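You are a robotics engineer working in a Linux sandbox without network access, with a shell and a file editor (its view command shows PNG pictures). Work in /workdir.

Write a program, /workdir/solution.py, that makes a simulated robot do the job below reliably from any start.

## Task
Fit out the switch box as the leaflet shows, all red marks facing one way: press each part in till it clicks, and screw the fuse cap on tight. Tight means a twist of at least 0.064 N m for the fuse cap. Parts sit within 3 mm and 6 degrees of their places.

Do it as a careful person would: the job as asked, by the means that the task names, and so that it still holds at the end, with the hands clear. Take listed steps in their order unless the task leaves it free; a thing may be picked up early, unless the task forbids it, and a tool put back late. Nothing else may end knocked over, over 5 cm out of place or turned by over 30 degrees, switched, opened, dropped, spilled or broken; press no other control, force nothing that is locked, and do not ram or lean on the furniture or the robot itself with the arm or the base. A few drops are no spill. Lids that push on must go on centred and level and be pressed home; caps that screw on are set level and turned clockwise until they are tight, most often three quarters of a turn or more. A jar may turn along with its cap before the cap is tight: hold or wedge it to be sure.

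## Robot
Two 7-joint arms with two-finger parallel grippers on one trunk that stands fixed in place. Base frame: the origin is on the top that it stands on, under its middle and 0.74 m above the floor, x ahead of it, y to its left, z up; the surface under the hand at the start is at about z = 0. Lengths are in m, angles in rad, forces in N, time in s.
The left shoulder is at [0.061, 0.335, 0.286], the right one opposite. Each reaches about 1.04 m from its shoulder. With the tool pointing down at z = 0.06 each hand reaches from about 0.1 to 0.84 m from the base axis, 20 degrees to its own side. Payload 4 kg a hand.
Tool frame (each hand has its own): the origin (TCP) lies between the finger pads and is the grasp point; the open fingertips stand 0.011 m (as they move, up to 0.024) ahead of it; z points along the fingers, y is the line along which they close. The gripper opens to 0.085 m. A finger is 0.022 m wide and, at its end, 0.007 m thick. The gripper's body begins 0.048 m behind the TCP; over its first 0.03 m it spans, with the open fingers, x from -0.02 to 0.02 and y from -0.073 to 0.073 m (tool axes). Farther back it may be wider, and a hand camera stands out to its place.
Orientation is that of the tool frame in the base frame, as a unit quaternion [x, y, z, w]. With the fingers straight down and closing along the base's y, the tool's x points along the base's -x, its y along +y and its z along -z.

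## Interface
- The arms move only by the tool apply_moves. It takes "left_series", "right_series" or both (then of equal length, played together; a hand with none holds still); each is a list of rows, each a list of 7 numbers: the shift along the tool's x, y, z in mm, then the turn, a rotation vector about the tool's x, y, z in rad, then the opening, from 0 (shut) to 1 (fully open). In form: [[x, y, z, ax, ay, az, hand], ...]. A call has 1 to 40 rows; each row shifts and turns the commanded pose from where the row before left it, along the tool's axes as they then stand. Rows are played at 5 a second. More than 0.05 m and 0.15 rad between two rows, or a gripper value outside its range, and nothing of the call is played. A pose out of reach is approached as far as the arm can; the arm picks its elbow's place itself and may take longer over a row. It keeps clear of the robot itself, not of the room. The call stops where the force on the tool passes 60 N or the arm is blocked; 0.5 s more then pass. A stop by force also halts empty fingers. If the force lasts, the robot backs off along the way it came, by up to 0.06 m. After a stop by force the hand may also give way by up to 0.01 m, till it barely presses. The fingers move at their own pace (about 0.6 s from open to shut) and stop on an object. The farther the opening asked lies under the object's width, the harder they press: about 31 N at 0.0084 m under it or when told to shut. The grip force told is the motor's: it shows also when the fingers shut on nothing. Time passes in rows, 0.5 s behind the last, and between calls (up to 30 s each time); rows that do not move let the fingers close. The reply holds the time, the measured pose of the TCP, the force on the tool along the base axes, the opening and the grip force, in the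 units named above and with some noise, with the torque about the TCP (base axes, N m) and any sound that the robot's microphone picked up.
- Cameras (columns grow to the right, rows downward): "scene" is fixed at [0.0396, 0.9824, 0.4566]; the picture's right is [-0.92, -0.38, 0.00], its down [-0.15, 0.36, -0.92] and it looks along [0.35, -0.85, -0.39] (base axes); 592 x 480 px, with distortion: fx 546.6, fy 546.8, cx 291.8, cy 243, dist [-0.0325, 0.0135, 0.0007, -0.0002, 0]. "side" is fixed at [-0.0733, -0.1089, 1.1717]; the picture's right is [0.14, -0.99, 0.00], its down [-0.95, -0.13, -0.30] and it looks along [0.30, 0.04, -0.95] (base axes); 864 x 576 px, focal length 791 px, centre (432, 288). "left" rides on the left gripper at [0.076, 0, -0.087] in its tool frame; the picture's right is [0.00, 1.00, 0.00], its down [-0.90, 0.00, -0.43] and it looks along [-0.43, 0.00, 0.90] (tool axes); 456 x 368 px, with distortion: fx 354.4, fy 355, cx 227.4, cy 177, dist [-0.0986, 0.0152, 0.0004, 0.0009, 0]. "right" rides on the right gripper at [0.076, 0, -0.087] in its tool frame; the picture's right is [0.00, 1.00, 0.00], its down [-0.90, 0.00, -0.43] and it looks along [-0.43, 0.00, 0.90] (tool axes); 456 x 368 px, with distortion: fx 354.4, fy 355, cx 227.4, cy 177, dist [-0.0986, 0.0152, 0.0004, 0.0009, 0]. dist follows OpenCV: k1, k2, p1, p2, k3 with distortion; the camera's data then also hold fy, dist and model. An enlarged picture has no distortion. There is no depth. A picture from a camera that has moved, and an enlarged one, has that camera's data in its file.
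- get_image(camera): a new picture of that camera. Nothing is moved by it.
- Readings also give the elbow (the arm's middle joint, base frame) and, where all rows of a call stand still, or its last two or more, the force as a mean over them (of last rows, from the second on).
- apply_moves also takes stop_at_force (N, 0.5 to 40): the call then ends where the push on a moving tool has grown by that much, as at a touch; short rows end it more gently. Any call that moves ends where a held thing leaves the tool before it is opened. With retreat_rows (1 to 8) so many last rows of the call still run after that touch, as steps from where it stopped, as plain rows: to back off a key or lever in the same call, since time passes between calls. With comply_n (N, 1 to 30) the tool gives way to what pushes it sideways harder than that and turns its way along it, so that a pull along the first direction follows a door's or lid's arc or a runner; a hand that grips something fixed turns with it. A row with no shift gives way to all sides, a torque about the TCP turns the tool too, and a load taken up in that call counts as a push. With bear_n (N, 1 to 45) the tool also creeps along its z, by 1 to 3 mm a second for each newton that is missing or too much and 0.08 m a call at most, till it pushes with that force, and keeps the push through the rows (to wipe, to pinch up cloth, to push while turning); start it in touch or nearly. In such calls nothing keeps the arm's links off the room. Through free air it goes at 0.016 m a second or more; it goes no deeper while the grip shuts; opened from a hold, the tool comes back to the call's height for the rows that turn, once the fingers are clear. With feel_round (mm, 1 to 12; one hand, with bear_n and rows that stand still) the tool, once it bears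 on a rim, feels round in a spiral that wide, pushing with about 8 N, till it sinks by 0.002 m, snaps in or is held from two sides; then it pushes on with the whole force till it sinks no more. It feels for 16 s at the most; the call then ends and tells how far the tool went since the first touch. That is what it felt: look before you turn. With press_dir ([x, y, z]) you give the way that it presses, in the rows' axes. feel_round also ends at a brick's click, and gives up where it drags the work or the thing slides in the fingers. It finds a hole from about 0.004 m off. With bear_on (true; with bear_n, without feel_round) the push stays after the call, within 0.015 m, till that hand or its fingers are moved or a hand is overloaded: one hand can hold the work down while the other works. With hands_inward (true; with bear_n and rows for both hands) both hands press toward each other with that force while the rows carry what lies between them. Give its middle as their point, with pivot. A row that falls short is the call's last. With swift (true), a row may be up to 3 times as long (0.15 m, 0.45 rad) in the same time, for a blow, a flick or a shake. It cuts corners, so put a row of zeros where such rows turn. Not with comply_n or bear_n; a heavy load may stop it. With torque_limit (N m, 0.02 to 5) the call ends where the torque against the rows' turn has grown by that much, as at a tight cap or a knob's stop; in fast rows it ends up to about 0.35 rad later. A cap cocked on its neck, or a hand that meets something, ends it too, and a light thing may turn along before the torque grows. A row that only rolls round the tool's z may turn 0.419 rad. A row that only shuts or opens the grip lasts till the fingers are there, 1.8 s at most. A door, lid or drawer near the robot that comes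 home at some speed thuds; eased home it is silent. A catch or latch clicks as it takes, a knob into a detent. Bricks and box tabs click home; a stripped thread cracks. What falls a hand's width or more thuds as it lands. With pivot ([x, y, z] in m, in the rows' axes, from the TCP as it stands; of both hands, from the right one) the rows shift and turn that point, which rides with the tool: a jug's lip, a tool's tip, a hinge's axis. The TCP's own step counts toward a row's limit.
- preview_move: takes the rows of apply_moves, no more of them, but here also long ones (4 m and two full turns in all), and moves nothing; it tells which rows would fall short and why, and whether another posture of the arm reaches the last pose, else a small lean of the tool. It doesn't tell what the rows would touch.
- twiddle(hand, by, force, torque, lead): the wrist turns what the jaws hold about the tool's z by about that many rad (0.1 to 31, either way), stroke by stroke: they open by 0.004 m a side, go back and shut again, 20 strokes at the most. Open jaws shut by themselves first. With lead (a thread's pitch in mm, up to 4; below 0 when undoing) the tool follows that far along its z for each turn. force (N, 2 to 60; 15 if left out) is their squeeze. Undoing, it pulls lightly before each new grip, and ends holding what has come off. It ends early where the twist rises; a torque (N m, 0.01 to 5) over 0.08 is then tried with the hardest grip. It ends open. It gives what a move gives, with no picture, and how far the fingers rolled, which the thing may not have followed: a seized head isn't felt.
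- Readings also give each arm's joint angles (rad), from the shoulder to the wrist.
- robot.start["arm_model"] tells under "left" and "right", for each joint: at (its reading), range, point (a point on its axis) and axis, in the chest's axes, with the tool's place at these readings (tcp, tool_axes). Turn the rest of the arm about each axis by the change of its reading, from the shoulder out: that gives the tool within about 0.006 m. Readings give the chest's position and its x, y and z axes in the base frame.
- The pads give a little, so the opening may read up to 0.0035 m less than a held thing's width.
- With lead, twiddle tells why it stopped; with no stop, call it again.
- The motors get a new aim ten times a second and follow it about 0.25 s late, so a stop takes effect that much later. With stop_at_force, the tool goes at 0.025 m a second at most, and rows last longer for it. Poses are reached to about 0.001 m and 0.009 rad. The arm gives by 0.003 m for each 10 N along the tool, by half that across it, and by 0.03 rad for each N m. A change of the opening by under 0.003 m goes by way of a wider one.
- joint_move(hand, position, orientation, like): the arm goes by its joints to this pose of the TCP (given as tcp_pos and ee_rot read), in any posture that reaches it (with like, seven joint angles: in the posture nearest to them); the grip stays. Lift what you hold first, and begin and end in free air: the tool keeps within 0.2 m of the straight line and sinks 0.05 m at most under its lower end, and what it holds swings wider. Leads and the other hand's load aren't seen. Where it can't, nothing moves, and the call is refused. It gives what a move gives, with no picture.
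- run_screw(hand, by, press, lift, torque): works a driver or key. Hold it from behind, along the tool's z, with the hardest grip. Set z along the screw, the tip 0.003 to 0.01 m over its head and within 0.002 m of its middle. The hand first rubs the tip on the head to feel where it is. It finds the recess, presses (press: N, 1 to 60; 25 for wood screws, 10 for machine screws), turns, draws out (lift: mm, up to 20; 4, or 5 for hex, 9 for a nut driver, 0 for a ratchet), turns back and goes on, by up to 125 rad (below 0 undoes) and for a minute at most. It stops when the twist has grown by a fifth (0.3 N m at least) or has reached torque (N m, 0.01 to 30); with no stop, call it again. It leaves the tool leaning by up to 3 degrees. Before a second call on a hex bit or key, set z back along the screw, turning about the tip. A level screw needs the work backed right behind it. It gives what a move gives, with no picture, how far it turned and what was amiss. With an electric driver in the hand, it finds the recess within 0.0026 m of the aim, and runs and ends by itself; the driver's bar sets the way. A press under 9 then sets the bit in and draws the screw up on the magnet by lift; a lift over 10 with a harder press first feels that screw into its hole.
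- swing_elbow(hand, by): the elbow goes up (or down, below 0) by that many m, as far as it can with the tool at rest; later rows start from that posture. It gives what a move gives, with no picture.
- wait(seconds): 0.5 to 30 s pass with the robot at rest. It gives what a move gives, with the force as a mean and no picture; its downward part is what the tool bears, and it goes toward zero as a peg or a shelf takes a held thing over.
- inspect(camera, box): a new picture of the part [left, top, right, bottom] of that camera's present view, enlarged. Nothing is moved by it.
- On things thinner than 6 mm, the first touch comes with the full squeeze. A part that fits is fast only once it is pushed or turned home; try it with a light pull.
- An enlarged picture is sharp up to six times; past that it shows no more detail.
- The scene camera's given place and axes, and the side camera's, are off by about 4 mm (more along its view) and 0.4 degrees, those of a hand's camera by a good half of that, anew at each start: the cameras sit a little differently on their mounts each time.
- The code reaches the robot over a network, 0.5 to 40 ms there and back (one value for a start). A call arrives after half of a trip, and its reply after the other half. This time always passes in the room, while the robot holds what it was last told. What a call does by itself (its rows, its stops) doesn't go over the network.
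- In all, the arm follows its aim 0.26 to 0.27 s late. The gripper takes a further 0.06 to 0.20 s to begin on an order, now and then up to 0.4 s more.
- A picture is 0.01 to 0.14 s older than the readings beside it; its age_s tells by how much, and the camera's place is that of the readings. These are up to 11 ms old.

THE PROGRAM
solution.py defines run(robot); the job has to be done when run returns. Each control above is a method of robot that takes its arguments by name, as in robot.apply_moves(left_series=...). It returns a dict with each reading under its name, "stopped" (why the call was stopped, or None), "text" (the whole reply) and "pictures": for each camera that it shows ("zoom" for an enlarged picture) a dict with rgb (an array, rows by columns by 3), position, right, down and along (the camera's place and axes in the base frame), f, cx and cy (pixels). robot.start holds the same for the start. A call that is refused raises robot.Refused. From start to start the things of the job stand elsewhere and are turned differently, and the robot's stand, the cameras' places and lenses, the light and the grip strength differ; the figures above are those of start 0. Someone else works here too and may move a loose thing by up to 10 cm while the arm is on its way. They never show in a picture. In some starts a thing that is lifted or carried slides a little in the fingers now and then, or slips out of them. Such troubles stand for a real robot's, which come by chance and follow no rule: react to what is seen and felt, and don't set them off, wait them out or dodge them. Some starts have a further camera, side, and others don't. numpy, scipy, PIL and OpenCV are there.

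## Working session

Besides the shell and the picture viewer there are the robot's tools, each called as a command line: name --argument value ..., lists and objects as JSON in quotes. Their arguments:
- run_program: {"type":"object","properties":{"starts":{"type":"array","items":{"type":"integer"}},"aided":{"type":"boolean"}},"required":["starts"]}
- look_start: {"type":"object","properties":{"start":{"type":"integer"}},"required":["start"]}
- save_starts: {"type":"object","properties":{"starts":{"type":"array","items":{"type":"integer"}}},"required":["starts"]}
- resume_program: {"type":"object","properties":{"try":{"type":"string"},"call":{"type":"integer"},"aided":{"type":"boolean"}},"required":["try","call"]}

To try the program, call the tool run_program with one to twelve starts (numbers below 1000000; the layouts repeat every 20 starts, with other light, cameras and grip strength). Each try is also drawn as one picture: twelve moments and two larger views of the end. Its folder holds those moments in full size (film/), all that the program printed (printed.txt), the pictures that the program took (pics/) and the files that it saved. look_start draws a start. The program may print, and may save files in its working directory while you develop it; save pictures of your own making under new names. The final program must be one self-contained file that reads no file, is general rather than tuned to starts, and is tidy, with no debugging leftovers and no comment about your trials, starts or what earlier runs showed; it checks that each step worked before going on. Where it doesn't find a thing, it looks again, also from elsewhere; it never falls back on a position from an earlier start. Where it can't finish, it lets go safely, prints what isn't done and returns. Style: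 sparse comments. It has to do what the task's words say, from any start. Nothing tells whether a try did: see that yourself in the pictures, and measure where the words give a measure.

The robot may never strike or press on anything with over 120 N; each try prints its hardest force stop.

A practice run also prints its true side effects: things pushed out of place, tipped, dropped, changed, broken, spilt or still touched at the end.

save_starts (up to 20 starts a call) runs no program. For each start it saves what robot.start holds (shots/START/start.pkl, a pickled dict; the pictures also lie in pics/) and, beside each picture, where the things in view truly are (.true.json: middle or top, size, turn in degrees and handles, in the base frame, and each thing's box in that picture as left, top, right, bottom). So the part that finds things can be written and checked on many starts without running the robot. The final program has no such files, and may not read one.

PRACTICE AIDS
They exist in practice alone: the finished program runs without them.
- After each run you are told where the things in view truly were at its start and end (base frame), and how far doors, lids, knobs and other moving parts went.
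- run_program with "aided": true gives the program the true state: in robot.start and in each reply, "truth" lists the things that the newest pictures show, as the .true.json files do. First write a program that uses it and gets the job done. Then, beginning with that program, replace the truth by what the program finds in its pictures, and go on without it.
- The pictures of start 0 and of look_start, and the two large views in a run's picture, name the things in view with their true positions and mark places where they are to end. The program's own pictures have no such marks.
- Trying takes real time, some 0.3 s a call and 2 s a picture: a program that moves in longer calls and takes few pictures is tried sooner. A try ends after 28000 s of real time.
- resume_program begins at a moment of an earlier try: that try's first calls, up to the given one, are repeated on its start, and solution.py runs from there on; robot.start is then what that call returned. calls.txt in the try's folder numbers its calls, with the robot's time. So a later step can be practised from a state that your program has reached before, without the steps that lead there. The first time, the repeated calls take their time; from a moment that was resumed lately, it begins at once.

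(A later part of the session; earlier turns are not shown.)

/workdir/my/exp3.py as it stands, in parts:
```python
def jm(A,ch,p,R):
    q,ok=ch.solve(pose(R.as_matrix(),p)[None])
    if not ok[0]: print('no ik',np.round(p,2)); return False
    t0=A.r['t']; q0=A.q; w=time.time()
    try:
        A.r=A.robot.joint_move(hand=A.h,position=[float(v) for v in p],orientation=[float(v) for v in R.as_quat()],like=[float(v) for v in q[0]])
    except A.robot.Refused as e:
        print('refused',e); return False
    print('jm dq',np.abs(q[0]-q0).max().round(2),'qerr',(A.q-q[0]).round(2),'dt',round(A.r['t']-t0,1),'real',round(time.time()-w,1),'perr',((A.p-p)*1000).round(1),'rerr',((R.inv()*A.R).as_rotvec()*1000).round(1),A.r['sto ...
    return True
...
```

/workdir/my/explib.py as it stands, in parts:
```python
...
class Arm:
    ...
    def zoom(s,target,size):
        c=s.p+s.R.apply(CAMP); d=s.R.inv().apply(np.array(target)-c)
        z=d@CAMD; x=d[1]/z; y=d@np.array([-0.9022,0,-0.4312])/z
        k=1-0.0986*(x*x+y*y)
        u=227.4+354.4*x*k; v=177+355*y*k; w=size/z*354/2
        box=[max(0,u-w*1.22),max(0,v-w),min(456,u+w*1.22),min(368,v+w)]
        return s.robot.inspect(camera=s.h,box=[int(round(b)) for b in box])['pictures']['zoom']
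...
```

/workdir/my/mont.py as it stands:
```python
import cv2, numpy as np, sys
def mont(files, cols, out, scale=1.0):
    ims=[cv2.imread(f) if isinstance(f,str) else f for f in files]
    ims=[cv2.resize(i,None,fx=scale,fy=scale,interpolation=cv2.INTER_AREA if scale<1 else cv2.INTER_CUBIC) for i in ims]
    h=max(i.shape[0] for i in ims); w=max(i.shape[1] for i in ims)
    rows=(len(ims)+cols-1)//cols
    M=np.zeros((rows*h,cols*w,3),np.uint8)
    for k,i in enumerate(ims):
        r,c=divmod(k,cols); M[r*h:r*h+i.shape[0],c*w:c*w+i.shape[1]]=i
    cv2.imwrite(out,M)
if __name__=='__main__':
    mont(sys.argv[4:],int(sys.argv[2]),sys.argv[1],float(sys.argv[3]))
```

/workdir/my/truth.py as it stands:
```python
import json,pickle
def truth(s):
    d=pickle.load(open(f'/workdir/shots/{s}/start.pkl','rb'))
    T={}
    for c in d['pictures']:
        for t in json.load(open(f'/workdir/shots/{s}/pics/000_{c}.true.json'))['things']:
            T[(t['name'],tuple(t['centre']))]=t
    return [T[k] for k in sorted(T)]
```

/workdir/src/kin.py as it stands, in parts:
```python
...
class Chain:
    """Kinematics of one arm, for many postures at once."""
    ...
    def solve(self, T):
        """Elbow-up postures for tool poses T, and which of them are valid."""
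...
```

```bash
cd /workdir; head -42 $(ls -d runs/*/ | tail -1)printed.txt | cut -c1-200
```

```text
jm dq 0.91 qerr [-0.02  0.   -0.02 -0.    0.01  0.   -0.01] dt 3.4 real 2.8 perr [ 0.3 -0.1 -0.2] rerr [-1.6  3.7  3.3] None
[20.  0.  0.] 2 0 dt 1.0 err [0.9 0.2 0. ] [-1.  2.  5.] q3 -0.028
[-20.   0.   0.] 2 0 dt 0.9 err [-0.5  0.6  0.1] [-2.  4.  3.] q3 -0.031
[ 0. 20.  0.] 2 0 dt 0.9 err [ 0.3  0.6 -0.1] [0. 4. 3.] q3 -0.037
[  0. -20.   0.] 2 0 dt 1.0 err [ 0.6 -0.1  0. ] [-2.  4.  3.] q3 -0.037
[ 0.  0. 20.] 2 0 dt 0.9 err [ 1.1 -1.   1.4] [-2.  4.  3.] q3 -0.01
[  0.   0. -20.] 2 0 dt 1.0 err [ 0.3 -0.3  0.4] [0. 4. 3.] q3 -0.016
[ 0.  0. 20.] 2 0 dt 0.9 err [ 0.3 -0.1  1.3] [-2.  4.  3.] q3 -0.017
[  0.   0. -20.] 2 0 dt 0.9 err [-0.4  0.7  0.3] [0. 4. 3.] q3 -0.023
[ 0.  0. 20.] 8 0 dt 2.2 err [ 0.2 -0.4  0.4] [-2.  4.  3.] q3 -0.026
[  0.   0. -20.] 8 0 dt 2.1 err [-0.7  0.3 -0.4] [0. 4. 3.] q3 -0.03
[ 0.  0. 20.] 8 0 dt 2.2 err [ 0.5 -0.1  0.4] [-2.  4.  3.] q3 -0.033
[  0.   0. -20.] 8 0 dt 2.1 err [ 0.8  0.2 -0.3] [0. 4. 3.] q3 -0.038
[0.3 0.  0. ] 1 0 dt 0.7 err [ 0.3  0.2 -0.1] [-2.  4.  3.] q3 -0.038
[0.3 0.  0. ] 1 0 dt 0.8 err [0.1 0.3 0. ] [-2.  4.  3.] q3 -0.038
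[0.3 0.  0. ] 1 0 dt 0.7 err [-0.3  0.2 -0.1] [-2.  4.  3.] q3 -0.038
[0.3 0.  0. ] 1 0 dt 0.7 err [-0.5  0.3  0. ] [-2.  4.  3.] q3 -0.038
[0.3 0.  0. ] 1 0 dt 0.8 err [0.1 0.7 0. ] [-2.  4.  3.] q3 -0.038
[-0.3  0.   0. ] 1 0 dt 0.7 err [ 0.3  0.5 -0.2] [-2.  4.  3.] q3 -0.038
[-0.3  0.   0. ] 1 0 dt 0.8 err [ 0.6  0.6 -0.1] [-2.  4.  3.] q3 -0.038
[-0.3  0.   0. ] 1 0 dt 0.7 err [ 0.   0.4 -0.1] [-2.  4.  3.] q3 -0.038
[-0.3  0.   0. ] 1 0 dt 0.7 err [0.4 0.4 0. ] [-2.  4.  3.] q3 -0.038
[-0.3  0.   0. ] 1 0 dt 0.8 err [-0.4 -0.3 -0.2] [-2.  4.  3.] q3 -0.038
[0.  0.3 0. ] 1 3 dt 1.3 err [-0.4 -0.5 -0.1] [-2.  4.  3.] q3 -0.038
[0.  0.3 0. ] 1 3 dt 1.4 err [-0.6  0.2  0.2] [-2.  4.  3.] q3 -0.038
[0.  0.3 0. ] 1 3 dt 1.3 err [ 0.3  0.3 -1. ] [-2.  4.  3.] q3 -0.038
[0.  0.3 0. ] 1 3 dt 1.3 err [-0.   0.1  0.1] [-2.  4.  3.] q3 -0.04
[ 0.  -0.3  0. ] 1 3 dt 1.4 err [0.1 0.3 0.1] [-2.  4.  3.] q3 -0.04
[ 0.  -0.3  0. ] 1 3 dt 1.3 err [0.1 0.6 0.1] [-2.  4.  3.] q3 -0.04
[ 0.  -0.3  0. ] 1 3 dt 1.4 err [ 0.4 -0.3  0.2] [-2.  4.  3.] q3 -0.04
[ 0.  -0.3  0. ] 1 3 dt 1.3 err [-0.4 -0.3  0.3] [-2.  4.  3.] q3 -0.04
[ 0.  0. 10.] 2 0 dt 0.9 err [0.3 0.4 0.3] [-2.  4.  3.] q3 -0.009
[  0.   0. -10.] 2 0 dt 1.0 err [ 0.6 -0.7 -0.3] [0. 4. 3.] q3 -0.012
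closed loop
[0.4 0.7 0.2] [-0.7  0.1  0.2] [-0.5  0.2  0.4] [-0.6  0.2  0.3] [ 0.1 -1.  -0.8] [-0.4  0.4  0.5]
[ 0.2 -0.  -0.5] [ 0.1 -0.3 -0.5] [ 0.  -0.3 -0.4] [ 0.  -0.3 -0.4] [ 0.  -0.3 -0.4] [-0.3  0.9  0.8]
[ 0.9 -0.8  0. ] [0.5 0.6 0. ] [ 0.6  0.4 -0.1] [-0.1 -0.6  0.2] [-0.4  0.1  0.2] [-0.3 -0.1  0.2]
[-0.1  0.5 -0.6] [ 0.3 -0.6  0.1] [-0.3  0.4  0.6] [-0.5  0.3 -0.7] [ 0.2 -0.7 -0.9] [ 0.3 -0.5  0.3]
[ 0.7  0.8 -0.1] [-0.4  0.3  0. ] [ 1.  -0.2  0.1] [-0.3  0.3  0.2] [ 0.2 -0.4  0.3] [-1.1  0.   0.4]
[ 0.4  0.2 -1.2] [-0.6 -0.3 -0.3] [0.4 0.  0.6] [-0.4 -0.3 -0.2] [ 0.2  1.2 -0.1] [-0.3 -0.  -0.2]
jm dq 0.02 qerr [-0.02  0.   -0.02 -0.    0.01  0.   -0.01] dt 0.8 real 0.6 perr [0.1 0.  0.1] rerr [-1.6  3.7  3.3] None
jm dq 0.02 qerr [-0.02  0.   -0.02 -0.    0.01  0.   -0.01] dt 0.7 real 0.6 perr [ 0.5 -0.2 -0.2] rerr [-1.6  3.7  3.3] None
```

```bash
cd /workdir
cat > src/geom.py <<'E'
import cv2
import numpy as np
from scipy.spatial import ConvexHull
from scipy.spatial.transform import Rotation as Rot

MM = 0.001
X, Y, Z = np.eye(3)


def unit(v):
    return v / (np.linalg.norm(v, axis=-1, keepdims=True) + 1e-12)


def rot(axis, angle):
    return Rot.from_rotvec(np.multiply.outer(angle, axis)).as_matrix()


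def rotvec(R):
    return Rot.from_matrix(R).as_rotvec()


def pose(R=None, p=(0, 0, 0)):
    T = np.eye(4)
    T[:3, 3] = p
    if R is not None:
        T[:3, :3] = R
    return T


def inv(T):
    return np.linalg.inv(T)


def apply(T, P):
    return P @ T[:3, :3].T + T[:3, 3]


def shifted(T, d):
    return pose(T[:3, :3], T[:3, 3] + d)


def ring(r, n=24):
    a = np.arange(n) * 2 * np.pi / n
    return r * np.c_[np.cos(a), np.sin(a)]


def rect(w, l):
    return np.array([[w, l], [-w, l], [-w, -l], [w, -l]]) / 2


def level(outline, z, at=(0, 0)):
    return np.c_[outline + at, np.full(len(outline), z)]


def block(w, l, z0, z1, at=(0, 0), r=0):
    if not r:
        return np.r_[level(rect(w, l), z0, at), level(rect(w, l), z1, at)]
    ball = np.concatenate([level(ring(r * np.cos(a), 12), r * np.sin(a)) for a in np.radians(np.arange(-90, 91, 30))])
    return (block(w - 2 * r, l - 2 * r, z0 + r, z1 - r, at)[:, None] + ball).reshape(-1, 3)


def lathe(*profile, at=(0, 0), n=24):
    return np.concatenate([level(ring(r, n), z, at) for r, z in profile])


def along(a, b, step):
    n = max(1, round(np.linalg.norm(b - a) / step))
    return a + np.outer((np.arange(n) + 0.5) / n, b - a)


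class Shape:
    """Convex solids and flat marks, given in mm as (points, paint), sampled along edges and faces."""

    def __init__(self, solids, marks=(), step=1.0):
        edges, faces, planes = [], [], []
        rng = np.random.default_rng(0)
        for points, paint in solids:
            hull = ConvexHull(points)
            normal = hull.equations[:, :3]
            planes.append(np.unique(hull.equations.round(6), axis=0) * [1, 1, 1, MM])
            for i, corners in enumerate(hull.simplices):
                for k, j in enumerate(hull.neighbors[i]):
                    bend = normal[i] @ normal[j]
                    if j > i and bend < 0.9999:
                        a, b = points[np.delete(corners, k)]
                        edges += [[*p, *unit(b - a), *normal[i], *normal[j], bend < 0.6, np.linalg.norm(b - a) / len(s), 0]
                                  for s in [along(a, b, step)] for p in s]
            tri = points[hull.simplices]
            area = np.linalg.norm(np.cross(tri[:, 1] - tri[:, 0], tri[:, 2] - tri[:, 0]), axis=1) / 2
            n = int(area.sum() / (3 * step) ** 2) + 1
            pick = np.searchsorted(np.cumsum(area), (np.arange(n) + 0.5) / n * area.sum())
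            spots = np.einsum('nk,nkd->nd', rng.dirichlet([1, 1, 1], n), tri[pick])
            faces += [(p, normal[i], area.sum() / n, paint) for p, i in zip(spots, pick)]
        for outline, paint in marks:
            ahead, middle = np.roll(outline, -1, axis=0), outline.mean(0)
            up = np.cross(outline - middle, ahead - middle).sum(0) / 2
            area, up = np.linalg.norm(up), unit(up)
            for a, b in zip(outline, ahead):
                edges += [[*p, *unit(b - a), *up, *up, 1, np.linalg.norm(b - a) / len(s), 1]
                          for s in [along(a, b, step)] for p in s]
            faces = [f for f in faces if abs((f[0] - middle) @ up) > 0.4
                     or (np.cross(ahead - outline, f[0] - outline) @ up < 0).any()]
            spots = np.concatenate([middle + k * (outline[::len(outline) // 4] - middle) for k in (0.3, 0.65)])
            faces += [(p + 0.3 * up, up, area / len(spots), paint) for p in spots]
        edges = np.array(edges)
        self.point, self.tangent, self.side = edges[:, :3] * MM, edges[:, 3:6], edges[:, 6:12].reshape(-1, 2, 3)
        self.crease, self.length, self.mark = edges[:, 12] > 0, edges[:, 13], edges[:, 14] > 0
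        self.spot, self.normal, self.area, self.paint = (np.array(v) for v in zip(*faces))
        self.spot = self.spot * MM
        self.planes, self.first = np.concatenate(planes), np.cumsum([0] + [len(p) for p in planes[:-1]])
        corners = np.concatenate([s[0] for s in solids]) * MM
        self.corners = corners[ConvexHull(corners).vertices]
        self.middle = (corners.min(0) + corners.max(0)) / 2
        self.radius = np.linalg.norm(self.corners - self.middle, axis=1).max()

    def hides(self, P, eye, margin=-0.15 * MM):
        d = P @ self.planes[:, :3].T + self.planes[:, 3] - margin
        rate = self.planes[:, :3] @ eye + self.planes[:, 3] - margin - d
        t = -d / np.where(np.abs(rate) < 1e-9, 1e-9, rate)
        enter = np.maximum.reduceat(np.where(rate <= -1e-9, t, 0), self.first, axis=1)
        leave = np.minimum.reduceat(np.where(rate <= -1e-9, 1, t), self.first, axis=1)
        return (np.maximum(enter, 0) < np.minimum(leave, 1)).any(1)

    def distance(self, P):
        return np.maximum.reduceat(P @ self.planes[:, :3].T + self.planes[:, 3], self.first, axis=1).min(1)

    def edges_seen(self, eye):
        facing = np.einsum('nkd,nd->nk', self.side, unit(eye - self.point))
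        front = (facing > 0).sum(1)
        i = np.flatnonzero((front == 1) | (front == 2) & self.crease & (facing.min(1) > 0.08))
        return i[~self.hides(self.point[i], eye)]

    def spots_seen(self, eye):
        facing = np.einsum('nd,nd->n', self.normal, unit(eye - self.spot))
        i = np.flatnonzero(facing > 0.15)
        i = i[~self.hides(self.spot[i], eye)]
        return i, self.area[i] * facing[i]


class View:
    """One undistorted picture with the pose of its camera."""

    def __init__(self, picture, mount=np.eye(4)):
        axes = Rot.from_matrix(np.c_[picture['right'], picture['down'], picture['along']]).as_matrix()
        self.given = pose(axes, picture['position'])
        self.T = self.given @ mount
        self.f, self.centre = picture['f'], np.array([picture['cx'], picture['cy']]) - 0.5
        self.rgb = cv2.GaussianBlur(picture['rgb'].astype(np.float32), (0, 0), 0.8)
        self.size = np.array(self.rgb.shape[1::-1])
        self.blockers = []

    @property
    def eye(self):
        return self.T[:3, 3]

    def project(self, P):
        c = (P - self.eye) @ self.T[:3, :3]
        return c[..., :2] / np.maximum(c[..., 2:], 1e-3) * self.f + self.centre

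    def ground(self, uv, z):
        d = np.concatenate([(uv - self.centre) / self.f, np.ones_like(uv[..., :1])], -1) @ self.T[:3, :3].T
        return self.eye + d * (z - self.eye[2]) / np.minimum(d[..., 2:], -1e-3)

    def scale(self, p):
        return self.f / ((p - self.eye) @ self.T[:3, 2])

    def shows(self, P, border=3):
        uv = self.project(P)
        ok = ((uv > border) & (uv < self.size - 1 - border)).all(1)
        for shape, T, margin in self.blockers:
            back = inv(T)
            ok[ok] = ~shape.hides(apply(back, P[ok]), apply(back, self.eye), margin)
        return ok

    def outline(self, shape, T):
        """Indices, places, pixels and pixel normals of the shape's visible edge samples."""
        i = shape.edges_seen(apply(inv(T), self.eye))
        i = i[self.shows(apply(T, shape.point[i]))]
        P = apply(T, shape.point[i])
        uv = self.project(P)
        t = self.project(P + 1e-4 * shape.tangent[i] @ T[:3, :3].T) - uv
        seen = np.linalg.norm(t, axis=1) / (1e-4 * self.scale(P)) * shape.length[i]
        return i, P, uv, unit(t[:, ::-1] * [1, -1]), seen


def sample(image, uv):
    uv = uv.astype(np.float32)
    return cv2.remap(image, uv[..., 0], uv[..., 1], cv2.INTER_LINEAR, borderMode=cv2.BORDER_REPLICATE)


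def find_edges(view, uv, normal, reach):
    """Offset in pixels to the likeliest edge along each normal, and its contrast."""
    n = int(reach) + 3
    steps = np.arange(-n - 1, n + 2)
    line = uv[:, None] + steps[:, None] * normal[:, None]
    aside = 1.2 * normal[:, None, ::-1] * [1, -1]
    profile = (sample(view.rgb, line) + sample(view.rgb, line + aside) + sample(view.rgb, line - aside)) / 3
    slope = np.linalg.norm(profile[:, 2:] - profile[:, :-2], axis=2)
    contrast = slope / (np.linalg.norm(profile[:, 1:-1], axis=2) + 40)
    a, b, c = slope[:, :-2], slope[:, 1:-1], slope[:, 2:]
    worth = np.where((b >= a) & (b > c), np.sqrt(np.minimum(contrast[:, 1:-1], 0.25)), 0)
    k = np.argmax(worth * np.exp(-(steps[2:-2] / reach) ** 2), axis=1)
    rows = np.arange(len(uv))
    a, b, c = a[rows, k], b[rows, k], c[rows, k]
    return steps[2:-2][k] + (a - c) / np.minimum(2 * (a - 2 * b + c), -1e-6), worth[rows, k] ** 2


def edge_terms(view, shape, T, reach):
    """Edge misses in m, their weights, and their slopes by a shift and a turn of the shape about its middle."""
    i, P, uv, normal, seen = view.outline(shape, T)
    if not len(i):
        return i, P, np.zeros((0, 3)), np.zeros(0), np.zeros(0), seen
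    scale = view.scale(P)
    miss, contrast = find_edges(view, uv, normal, max(reach * scale.mean(), 1.5))
    pull = np.c_[normal, -np.einsum('nd,nd->n', normal, uv - view.centre) / view.f] @ view.T[:3, :3].T
    return i, P, pull, miss / scale, np.clip((contrast - 0.012) / 0.04, 0, 1), seen


def nudge(T, d, about):
    R = Rot.from_rotvec(d[3:]).as_matrix()
    return pose(R, about + d[:3] - R @ about) @ T


def refine(shape, views, T, slack, reaches=(3, 2, 1.2, 0.7, 0.5), axes=np.eye(3)):
    """Fits the pose to the pictures' edges; slack is the leeway for shifts and turns along the given axes."""
    start, frame = T, np.kron(np.eye(2), axes)
    prior = frame @ np.diag(1 / np.square(slack)) @ frame.T
    for reach in np.array(reaches) * MM:
        middle = apply(T, shape.middle)
        _, P, pull, miss, sure, seen = (np.concatenate(v) for v in zip(*(edge_terms(v, shape, T, reach) for v in views)))
        J = np.c_[pull, np.cross(P - middle, pull)]
        off = np.r_[middle - apply(start, shape.middle), rotvec(T[:3, :3] @ start[:3, :3].T)]
        d = np.zeros(6)
        for width in (1, 0.5, 0.35):
            w = sure * seen / (1 + ((miss - J @ d) / (width * reach)) ** 2) ** 2 / (1.5 * reach) ** 2
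            d = np.linalg.solve(J.T * w @ J + prior, J.T * w @ miss - prior @ off)
        T = nudge(T, d, middle)
    return T


def support(shape, views, T, within=0.6 * MM):
    """Share of the visible outline that lies on edges in the pictures, and the visible length in mm."""
    found = total = 0
    for view in views:
        i, P, _, miss, sure, seen = edge_terms(view, shape, T, within)
        if len(i):
            found += (sure * seen)[np.abs(miss) < max(within, 1 / view.scale(P).mean())].sum()
            total += seen.sum()
    return found / max(total, 1), total


def calibrate(shape, views, T, slack):
    """Fits the camera's place on its mount together with the pose of one thing seen from several sides."""
    mount, prior = np.eye(4), np.diag(1 / np.square([*slack, 0.004, 0.004, 0.004, 0.007, 0.007, 0.007]))
    off = np.zeros(12)
    for reach in np.array([5, 4, 3, 2, 1.5, 1, 0.7, 0.7]) * MM:
        middle, rows = apply(T, shape.middle), []
        for view in views:
            view.T = view.given @ mount
            _, P, pull, miss, sure, seen = edge_terms(view, shape, T, reach)
            R = view.T[:3, :3]
            rows.append((np.c_[pull, np.cross(P - middle, pull), -pull @ R, -np.cross(P - view.eye, pull) @ R], miss, sure * seen))
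        J, miss, sure = (np.concatenate(v) for v in zip(*rows))
        d = np.zeros(12)
        for width in (1, 0.5, 0.35):
            w = sure / (1 + ((miss - J @ d) / (width * reach)) ** 2) ** 2 / (1.5 * reach) ** 2
            d = np.linalg.solve(J.T * w @ J + prior, J.T * w @ miss - prior @ off)
        off += d
        T, mount = nudge(T, d[:6], middle), mount @ nudge(np.eye(4), d[6:], np.zeros(3))
    for view in views:
        view.T = view.given @ mount
    return T, mount
E
cat > my/dev.py <<'E'
import sys,json,glob,pickle; sys.path[:0]=['/workdir/src','/workdir/my']
from geom import *
from truth import truth
from mont import mont
np.set_printoptions(precision=3,suppress=True,linewidth=170)
def loadpic(f):
    d=json.load(open(f[:-4]+'.json')); d={k:(np.array(v) if isinstance(v,list) else v) for k,v in d.items()}
    d['rgb']=cv2.imread(f)[:,:,::-1].copy(); return d
def draw(view,items,k=1):
    im=cv2.resize(np.clip(view.rgb,0,255).astype(np.uint8)[:,:,::-1],None,fx=k,fy=k)
    for shape,T in items:
        i,P,uv,n,seen=view.outline(shape,T)
        for p in uv: cv2.circle(im,tuple((((p+0.5)*k-0.5)*16).astype(int)),10,(255,0,255),-1,cv2.LINE_AA,4)
    return im
def ortho(view,T,z,w,l,res=8,grid=10):
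    xs=(np.arange(w*res)+0.5)/res-w/2; ys=l/2-(np.arange(l*res)+0.5)/res
    P=np.stack([*np.meshgrid(xs,ys),np.full((len(ys),len(xs)),z)],-1)*MM
    im=np.clip(sample(view.rgb,view.project(apply(T,P))),0,255).astype(np.uint8)[:,:,::-1].copy()
    if grid:
      for x in np.arange(-200,201,grid):
        for y in np.arange(-200,201,grid): cv2.circle(im,(int((x+w/2)*res),int((l/2-y)*res)),2 if x==0 or y==0 else 1,(0,255,0),-1)
    return im
def yawof(T): return np.degrees(np.arctan2(T[1,0],T[0,0]))
def tiltof(T): return np.degrees(np.arccos(np.clip(T[2,2],-1,1)))
def ptruth(t): return pose(rot(Z,np.radians(t['yaw'])),[*t['centre'][:2],t['foot_top_z'][0]])
E
cat > my/t1.py <<'E'
from dev import *
fs=sorted(glob.glob('/workdir/runs/005_start4/pics/*zoom.png'))
V=[View(loadpic(f)) for f in fs[:4]]
t=[t for t in truth(4) if t['name']=='switch box'][0]
T=ptruth(t)@pose(None,[0,-0.008,0])
mont([ortho(v,T,42,220,190,4) for v in V],2,'/workdir/my/m1.png')
E
cd my; python3 t1.py
```

```text
(no output)
```

View /workdir/my/m1.png

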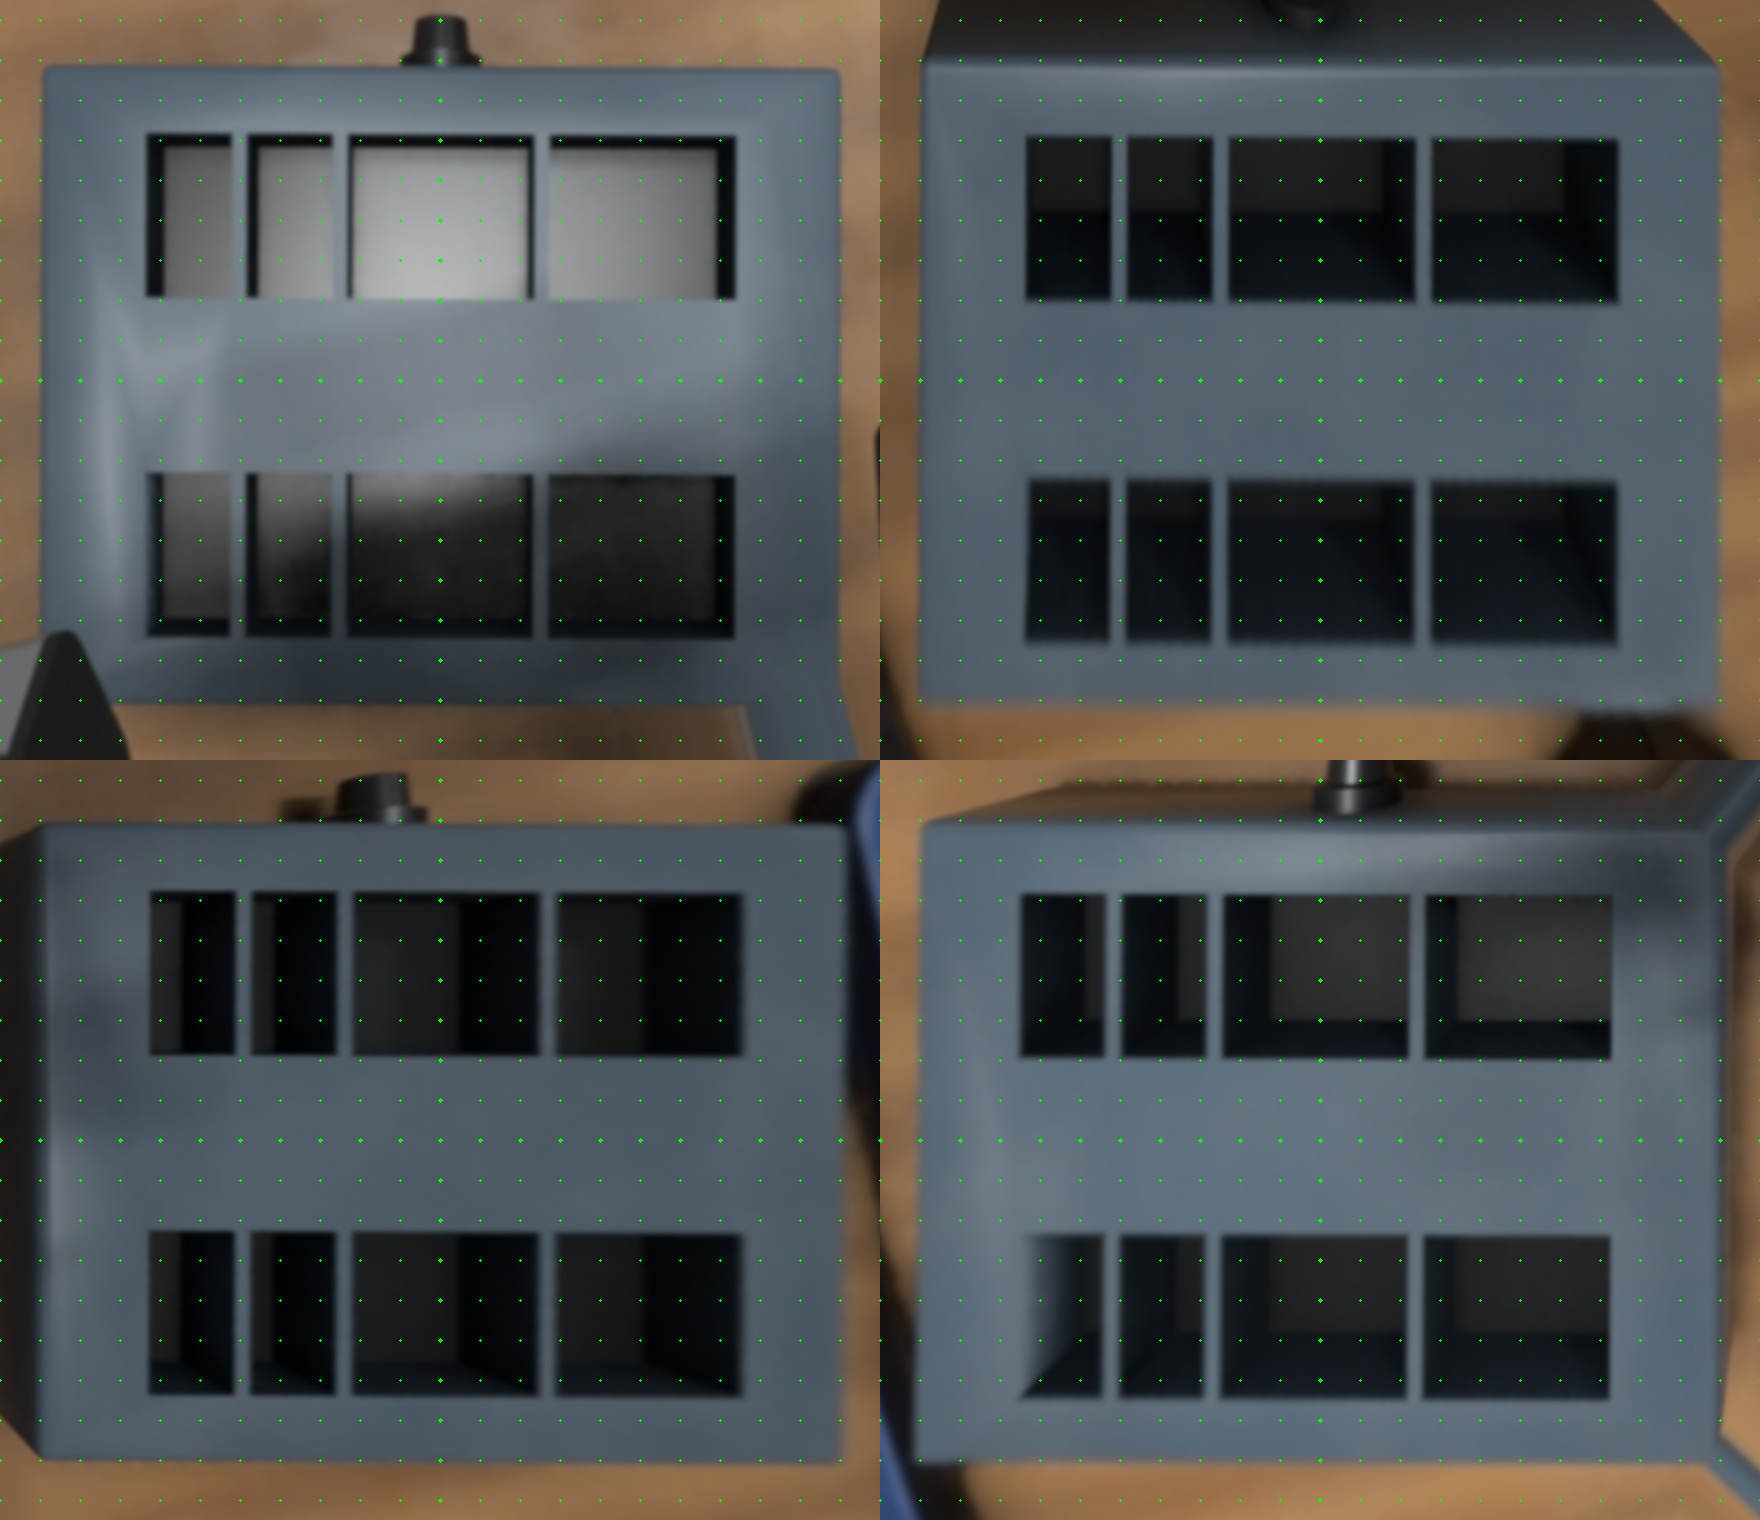

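```bash
cd /workdir/my; cat > t2.py <<'E'
from dev import *
from scipy.optimize import minimize
def boxm(sw=21.4,sl=41.2,ry=42.5,W=199,L=159,h=42,pitch=25):
    return Shape([(block(W,L,0,h),'slate')],[(level(rect(sw+w,sl),h,(x*pitch,y)),'black') for x,w in((-2.5,0),(-1.5,0),(0,25),(2,25)) for y in (ry,-ry)],step=2.5)
def mod(W,L,h,bw,bl,fz,paint):
    return [(block(W,L,fz,h),paint),(block(bw,bl,0,fz),'black')]
def pilot(W=24.2,L=44.8,h=30,bw=20.4,bl=40.4,fz=20,lw=16,ll=30,lh=33):
    return Shape(mod(W,L,h,bw,bl,fz,'white')+[(block(lw,ll,h,lh),'red')])
def sw(W,L,h,bw,bl,fz,rw,rl,h0,h1,mw,ml,my):
    r=block(rw,rl,h-1,h0); f=lambda y:h0+(h1-h0)*(y/rl+0.5)
    r[4:,2]=f(r[4:,1]); m=level(rect(mw,ml),0,(0,my)); m[:,2]=f(m[:,1])
    return Shape(mod(W,L,h,bw,bl,fz,'white')+[(r,'white')],[(m,'red')])
def narrow(W=24.2,L=44.8,h=30,bw=20.4,bl=40.4,fz=20,rw=19,rl=36,h0=30.5,h1=34,mw=10,ml=6,my=12): return sw(W,L,h,bw,bl,fz,rw,rl,h0,h1,mw,ml,my)
def wide(W=49.2,L=44.8,h=30,bw=45.4,bl=40.4,fz=20,rw=44,rl=36,h0=30.5,h1=34,mw=10,ml=6,my=12): return sw(W,L,h,bw,bl,fz,rw,rl,h0,h1,mw,ml,my)
def s3(W=49.2,L=45,h=30,bw=45.4,bl=40.4,fz=20,r1=3.9,y1=10,r2=2.9,x2=9.5,y2=-11):
    return Shape(mod(W,L,h,bw,bl,fz,'cream'),[(level(ring(r,16),h,a),'hole') for r,a in((r1,(0,y1)),(r2,(x2,y2)),(r2,(-x2,y2)))])
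def s2(W=49.2,L=45,h=30,bw=45.4,bl=40.4,fz=20,r2=2.9,x2=9.5,y2=0):
    return Shape(mod(W,L,h,bw,bl,fz,'grey'),[(level(ring(r,16),h,a),'hole') for r,a in((r2,(x2,y2)),(r2,(-x2,y2)))])
def fan(W=49.2,L=45,h=30,bw=45.4,bl=40.4,fz=20,rs=3,hs=41,rr=1.8,yr=19.5,rd=1,R=19.5,sy=0):
    return Shape(mod(W,L,h,bw,bl,fz,'white')+[(lathe((rs,h),(rs,hs-0.5),at=(0,sy)),'grey')],[(level(ring(rr,12),h,(0,yr)),'red')]+[(level(ring(rd,8),h,R*np.array([np.sin(a),np.cos(a)])),'hole') for a in np.radians([-150,-100,-50,50,100,150])])
def holder(W=24.2,L=45,h=30,bw=20.4,bl=40.4,fz=20,r=6,hr=36,ri=3.8,y=0):
    return Shape(mod(W,L,h,bw,bl,fz,'black')+[(lathe((r,h),(r,hr),at=(0,y)),'brass')],[(level(ring(ri,16),hr,(0,y)),'hole')])
def frame(W=163,L=59,t=6,h=10):
    return Shape([(block(W,t,0,h,(0,s*(L-t)/2)),'brown') for s in(1,-1)]+[(block(t,L-t,0,h-0.2,(s*(W-t)/2,0)),'brown') for s in(1,-1)],step=2)
def knob(r=14.8,h=16.5,rt=13.5,mw=3,ml=11,my=7):
    return Shape([(lathe((r,0),(r,h-1.5),(rt,h),n=32),'grey')],[(level(rect(mw,ml),h+0.4,(0,my)),'red')])
def cap(r=11,h=20,rt=9,hs=18.5,ry=6):
    return Shape([(lathe((r,0),(r,hs),(rt,h),n=32),'black')],[(level(ring(ry,16),h,(0,0)),'yellow')])
def adaptor(W=40,L=42,z0=18,h=48,r=2.5,r1=3.5,y1=10,r2=2.6,x2=9.5,y2=-11,p1=3.5,p2=2.5):
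    return Shape([(block(W,L,z0,h,r=r),'white')]+[(lathe((p,0),(p,z0),at=a,n=12),'brass') for p,a in((p1,(0,y1)),(p2,(x2,y2)),(p2,(-x2,y2)))],[(level(ring(r,16),h,a),'hole') for r,a in((r1,(0,y1)),(r2,(x2,y2)),(r2,(-x2,y2)))])
def lamp(W=40,L=34,z0=16,h=36,r=2.5,x2=9.5,p2=2.5,r0=13,r1=14,z1=46,r2=11,z2=56,r3=6.5,z3=61):
    return Shape([(block(W,L,z0,h,r=r),'white'),(lathe((r0,h),(r1,z1),(r2,z2),(r3,z3)),'green')]+[(lathe((p2,0),(p2,z0),at=a,n=12),'brass') for a in((x2,0),(-x2,0))])
def stand(r=9,h=12,ri=4.2): return Shape([(lathe((r,0),(r,h)),'black')],[(level(ring(ri,16),h),'hole')])
def fuse(r=3,h=32): return Shape([(lathe((r,13),(r,h-.5),n=16),'white')])
import inspect as I
def score(m,V,T):
    s=0;n=0
    for v in V:
        i,P,uv,nr,seen=v.outline(m,T)
        if not hasattr(v,'b'): v.b=cv2.GaussianBlur(v.rgb,(0,0),1.0)
        a,b=sample(v.b,(uv+nr)[None])[0],sample(v.b,(uv-nr)[None])[0]
        s+=(np.sqrt(np.linalg.norm(a-b,axis=1))*seen).sum(); n+=seen.sum()
    return s/n
def fitdims(f,V,T,slack,fixed=(),rounds=3):
    p={k:v.default for k,v in I.signature(f).parameters.items()}
    for rnd,st in enumerate((0.5,0.25,0.12)[:rounds]):
        T=refine(f(**p),V,T,slack)
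        for k in p:
            if k in fixed: continue
            c=p[k]+st*np.arange(-3,4)*(0.1 if k=='pitch' else 1); sc=[score(f(**{**p,k:x}),V,T) for x in c]
            p[k]=round(float(c[np.argmax(sc)]),2)
    T=refine(f(**p),V,T,slack)
    print(f.__name__,p,'|',T[:3,3]*1000,round(yawof(T),1),round(tiltof(T),2),np.round(support(f(**p),V,T),2))
    return f(**p),T
if __name__=='__main__':
    fs=sorted(glob.glob('/workdir/runs/005_start4/pics/*zoom.png')); TT=truth(4)
    g=lambda n,k=0:[t for t in TT if t['name'].startswith(n)][k]
    V=[View(loadpic(f)) for f in fs[:4]]
    T=ptruth([t for t in TT if t['name']=='switch box'][0])@pose(None,[0,-0.008,0])
    T,mount=calibrate(boxm(),V,T,[.01,.01,1e-4,1e-4,1e-4,.1])
    print(mount[:3,3]*1000,np.degrees(rotvec(mount[:3,:3])),T[:3,3]*1000,yawof(T))
    fitdims(boxm,V,T,[.01,.01,1e-4,1e-4,1e-4,.1],fixed=('h',))
    ims=[]
    for k,(f,n) in enumerate(((pilot,'pilot'),(narrow,'narrow'),(s3,'three-pin socket'),(fan,'fan'),(holder,'fuse holder'),(s2,'two-pin'),(wide,'wide'))):
        V=[View(loadpic(x),mount) for x in fs[4+4*k:8+4*k]]
        t=g(n); print(t['centre'],t['yaw'])
        m,T=fitdims(f,V,ptruth(t),[.01,.01,.003,1e-3,1e-3,.1],fixed=('h',))
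        ims+=[draw(V[1],[(m,T)])]
    mont(ims,4,'m1.png')
E
time python3 t2.py
```

```text
[-0.334 -1.255  1.39 ] [-0.079  0.066 -0.18 ] [277.325  25.79    0.056] 75.92586223866189
boxm {'sw': 21.27, 'sl': 40.7, 'ry': 42.25, 'W': 198.62, 'L': 159.25, 'h': 42, 'pitch': 25.09} | [277.406  25.802   0.175] 76.0 0.0 [   0.85 7478.51]
[0.32, 0.357, 0.021] -32.0
pilot {'W': 24.08, 'L': 45.05, 'h': 30, 'bw': 18.77, 'bl': 39.65, 'fz': 19.13, 'lw': 15.62, 'll': 29.75, 'lh': 33.0} | [320.253 356.575   3.426] -32.0 0.02 [   0.97 1469.24]
[0.354, 0.235, 0.021] 116.0
narrow {'W': 24.08, 'L': 45.17, 'h': 30, 'bw': 19.27, 'bl': 40.27, 'fz': 19.01, 'rw': 19.25, 'rl': 35.25, 'h0': 31.99, 'h1': 34.25, 'mw': 10.12, 'ml': 5.87, 'my': 11.62} | [354.365 234.58    3.286] 116.3 0.01 [   0.93 1435.84]
[0.413, 0.326, 0.019] 157.0
s3 {'W': 49.46, 'L': 45.25, 'h': 30, 'bw': 45.52, 'bl': 39.4, 'fz': 17.88, 'r1': 3.9, 'y1': 11.13, 'r2': 2.9, 'x2': 9.62, 'y2': -11.0} | [413.414 325.709   3.874] 157.4 0.02 [   0.98 1524.53]
[0.371, 0.43, 0.025] -125.0
fan {'W': 49.08, 'L': 45.13, 'h': 30, 'bw': 44.91, 'bl': 38.16, 'fz': 18.88, 'rs': 3.0, 'hs': 41.24, 'rr': 1.8, 'yr': 19.87, 'rd': 0.0, 'R': 16.89, 'sy': 0.0} | [371.365 429.44    3.435] -124.7 0.03 [   0.95 1376.55]
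[0.24, 0.323, 0.022] 38.0
holder {'W': 23.71, 'L': 44.88, 'h': 30, 'bw': 19.9, 'bl': 39.9, 'fz': 18.39, 'r': 6.75, 'hr': 36.38, 'ri': 4.43, 'y': 0.0} | [240.061 322.417   4.151] 38.6 0.01 [   0.96 1293.08]
[0.464, 0.44, 0.019] 124.0
s2 {'W': 49.32, 'L': 45.38, 'h': 30, 'bw': 44.52, 'bl': 40.4, 'fz': 18.5, 'r2': 3.03, 'x2': 9.62, 'y2': 0.13} | [464.532 439.753   3.521] 124.7 0.01 [   0.96 1449.01]
[0.471, 0.092, 0.017] -142.0
wide {'W': 49.2, 'L': 45.3, 'h': 30, 'bw': 43.41, 'bl': 40.9, 'fz': 19.25, 'rw': 44.37, 'rl': 36.25, 'h0': 31.87, 'h1': 34.62, 'mw': 10.0, 'ml': 6.0, 'my': 11.88} | [471.817  91.062  -0.882] -141.4 0.02 [   0.91 2042.06]
real	1m13.569s
user	1m12.859s
sys	0m0.140s
```

View /workdir/my/m1.png

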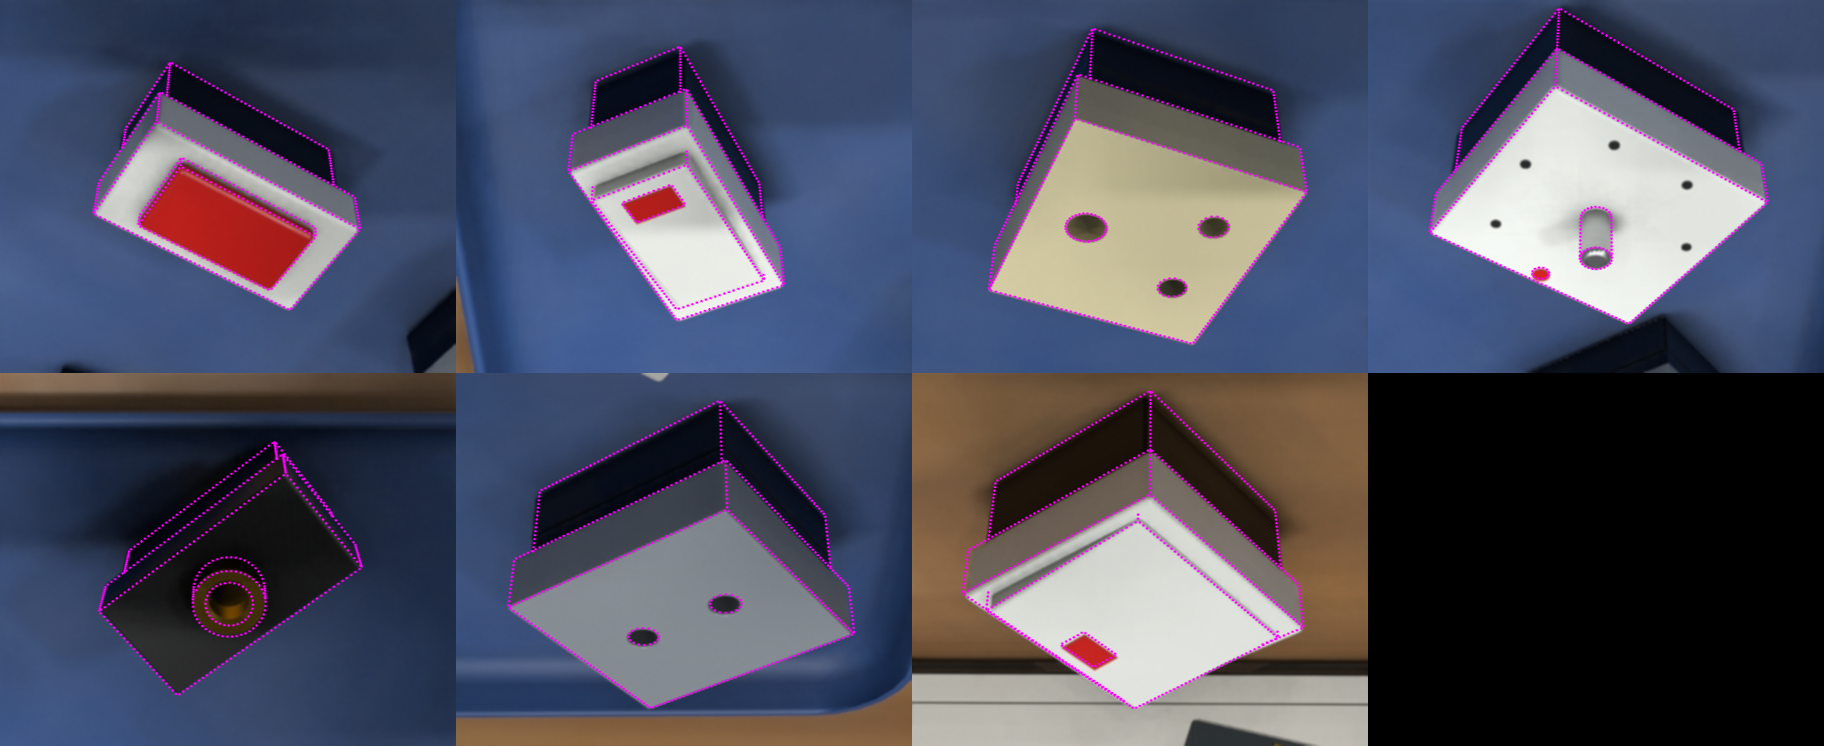

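```bash
cd /workdir/my; cat > t3.py <<'E'
from t2 import *
fs=sorted(glob.glob('/workdir/runs/005_start4/pics/*zoom.png')); TT=truth(4)
g=lambda n,k=0:[t for t in TT if t['name'].startswith(n)][k]
V=[View(loadpic(f)) for f in fs[36:40]]
T,mount=calibrate(frame(),V,ptruth(g('trim')),[.01,.01,1e-3,1e-4,1e-4,.1])
print(mount[:3,3]*1000,np.degrees(rotvec(mount[:3,:3])),T[:3,3]*1000,yawof(T))
D=pickle.load(open('/workdir/runs/006_start4/data.pkl','rb'))
V6=lambda n,m:[View(p,m) for t,h,p in D if t['name'].startswith(n)]
V=V6('three-pin ad',np.eye(4))
T,m2=calibrate(adaptor(),V,ptruth(g('three-pin ad')),[.01,.01,1e-3,1e-4,1e-4,.1])
print(m2[:3,3]*1000,np.degrees(rotvec(m2[:3,:3])),T[:3,3]*1000,yawof(T))
ims=[]
S=[.01,.01,.003,1e-3,1e-3,.1]
for f,n,V,fx in ((frame,'trim',[View(loadpic(f),mount) for f in fs[36:40]],()),(knob,'regulator',[View(loadpic(f),m2) for f in fs[44:48]],('h',)),(cap,'fuse cap',V6('fuse cap',m2)[:2]+[View(loadpic(f),m2) for f in fs[48:52]],('h',)),
  (adaptor,'three-pin ad',V6('three-pin ad',m2),('h',)),(lamp,'plug',V6('plug',m2),('z3',)),(stand,'cartr',[V6('cartr',m2)[i] for i in (0,1,3)],()),(fuse,'cartr',[V6('cartr',m2)[i] for i in (0,1,3,4)],('h',))):
    t=g(n); print(t['centre'],t['yaw'],t['foot_top_z'])
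    m,T=fitdims(f,V,ptruth(t),S if f is not fuse else [.01,.01,.003,.1,.1,.001],fixed=fx)
    ims+=[draw(V[1],[(m,T)])]
    if f is lamp: ims+=[draw(V[3],[(m,T)])]
mont(ims,4,'m1.png')
E
time python3 t3.py
```

```text
[-0.214  1.778  3.906] [ 0.178  0.105 -0.265] [ 359.279 -240.328   10.079] -84.80499930150086
[-0.711  1.507 -1.445] [-0.096  0.101  0.049] [ 297.893 -403.154    4.113] 73.39577578969947
[0.358, -0.241, 0.016] -85.0 [0.011, 0.022]
frame {'W': 163.13, 'L': 59.25, 't': 5.63, 'h': 9.99} | [ 359.214 -240.231    9.708] -84.8 0.05 [   0.8  4700.06]
[0.419, -0.36, 0.013] 71.0 [0.004, 0.021]
knob {'r': 14.92, 'h': 16.5, 'rt': 13.74, 'mw': 3.25, 'ml': 10.87, 'my': 7.0} | [ 419.333 -360.094    4.576] 71.0 0.0 [  0.96 509.63]
[0.205, -0.156, 0.014] 88.0 [0.004, 0.024]
cap {'r': 11.0, 'h': 20, 'rt': 9.0, 'hs': 18.5, 'ry': 6.13} | [ 206.028 -155.304    4.751] 88.0 0.0 [  0.84 693.48]
[0.297, -0.404, 0.028] 74.0 [0.004, 0.052]
adaptor {'W': 39.5, 'L': 41.63, 'z0': 16.63, 'h': 48, 'r': 2.62, 'r1': 2.0, 'y1': 10.13, 'r2': 3.09, 'x2': 9.75, 'y2': -10.12, 'p1': 1.75, 'p2': 2.5} | [ 298.014 -403.136    4.245] 73.4 0.01 [   0.87 1268.1 ]
[0.216, -0.396, 0.035] 99.0 [0.004, 0.065]
lamp {'W': 40.38, 'L': 33.5, 'z0': 16.0, 'h': 36.12, 'r': 2.62, 'x2': 9.25, 'p2': 2.5, 'r0': 13.99, 'r1': 15.25, 'z1': 46.99, 'r2': 12.62, 'z2': 55.63, 'r3': 6.63, 'z3': 61} | [ 216.512 -395.3      4.808] 98.3 0.0 [   0.8  1170.01]
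[0.258, -0.355, 0.02] -85.0 [0.004, 0.036]
stand {'r': 9.13, 'h': 12.37, 'ri': 1.59} | [ 258.425 -354.473    3.694] -85.9 0.0 [  0.91 285.18]
[0.258, -0.355, 0.02] -85.0 [0.004, 0.036]
fuse {'r': 3.12, 'h': 32} | [ 258.803 -354.746    4.723] -85.0 0.85 [  0.94 213.45]
real	0m37.829s
user	0m37.564s
sys	0m0.243s
```

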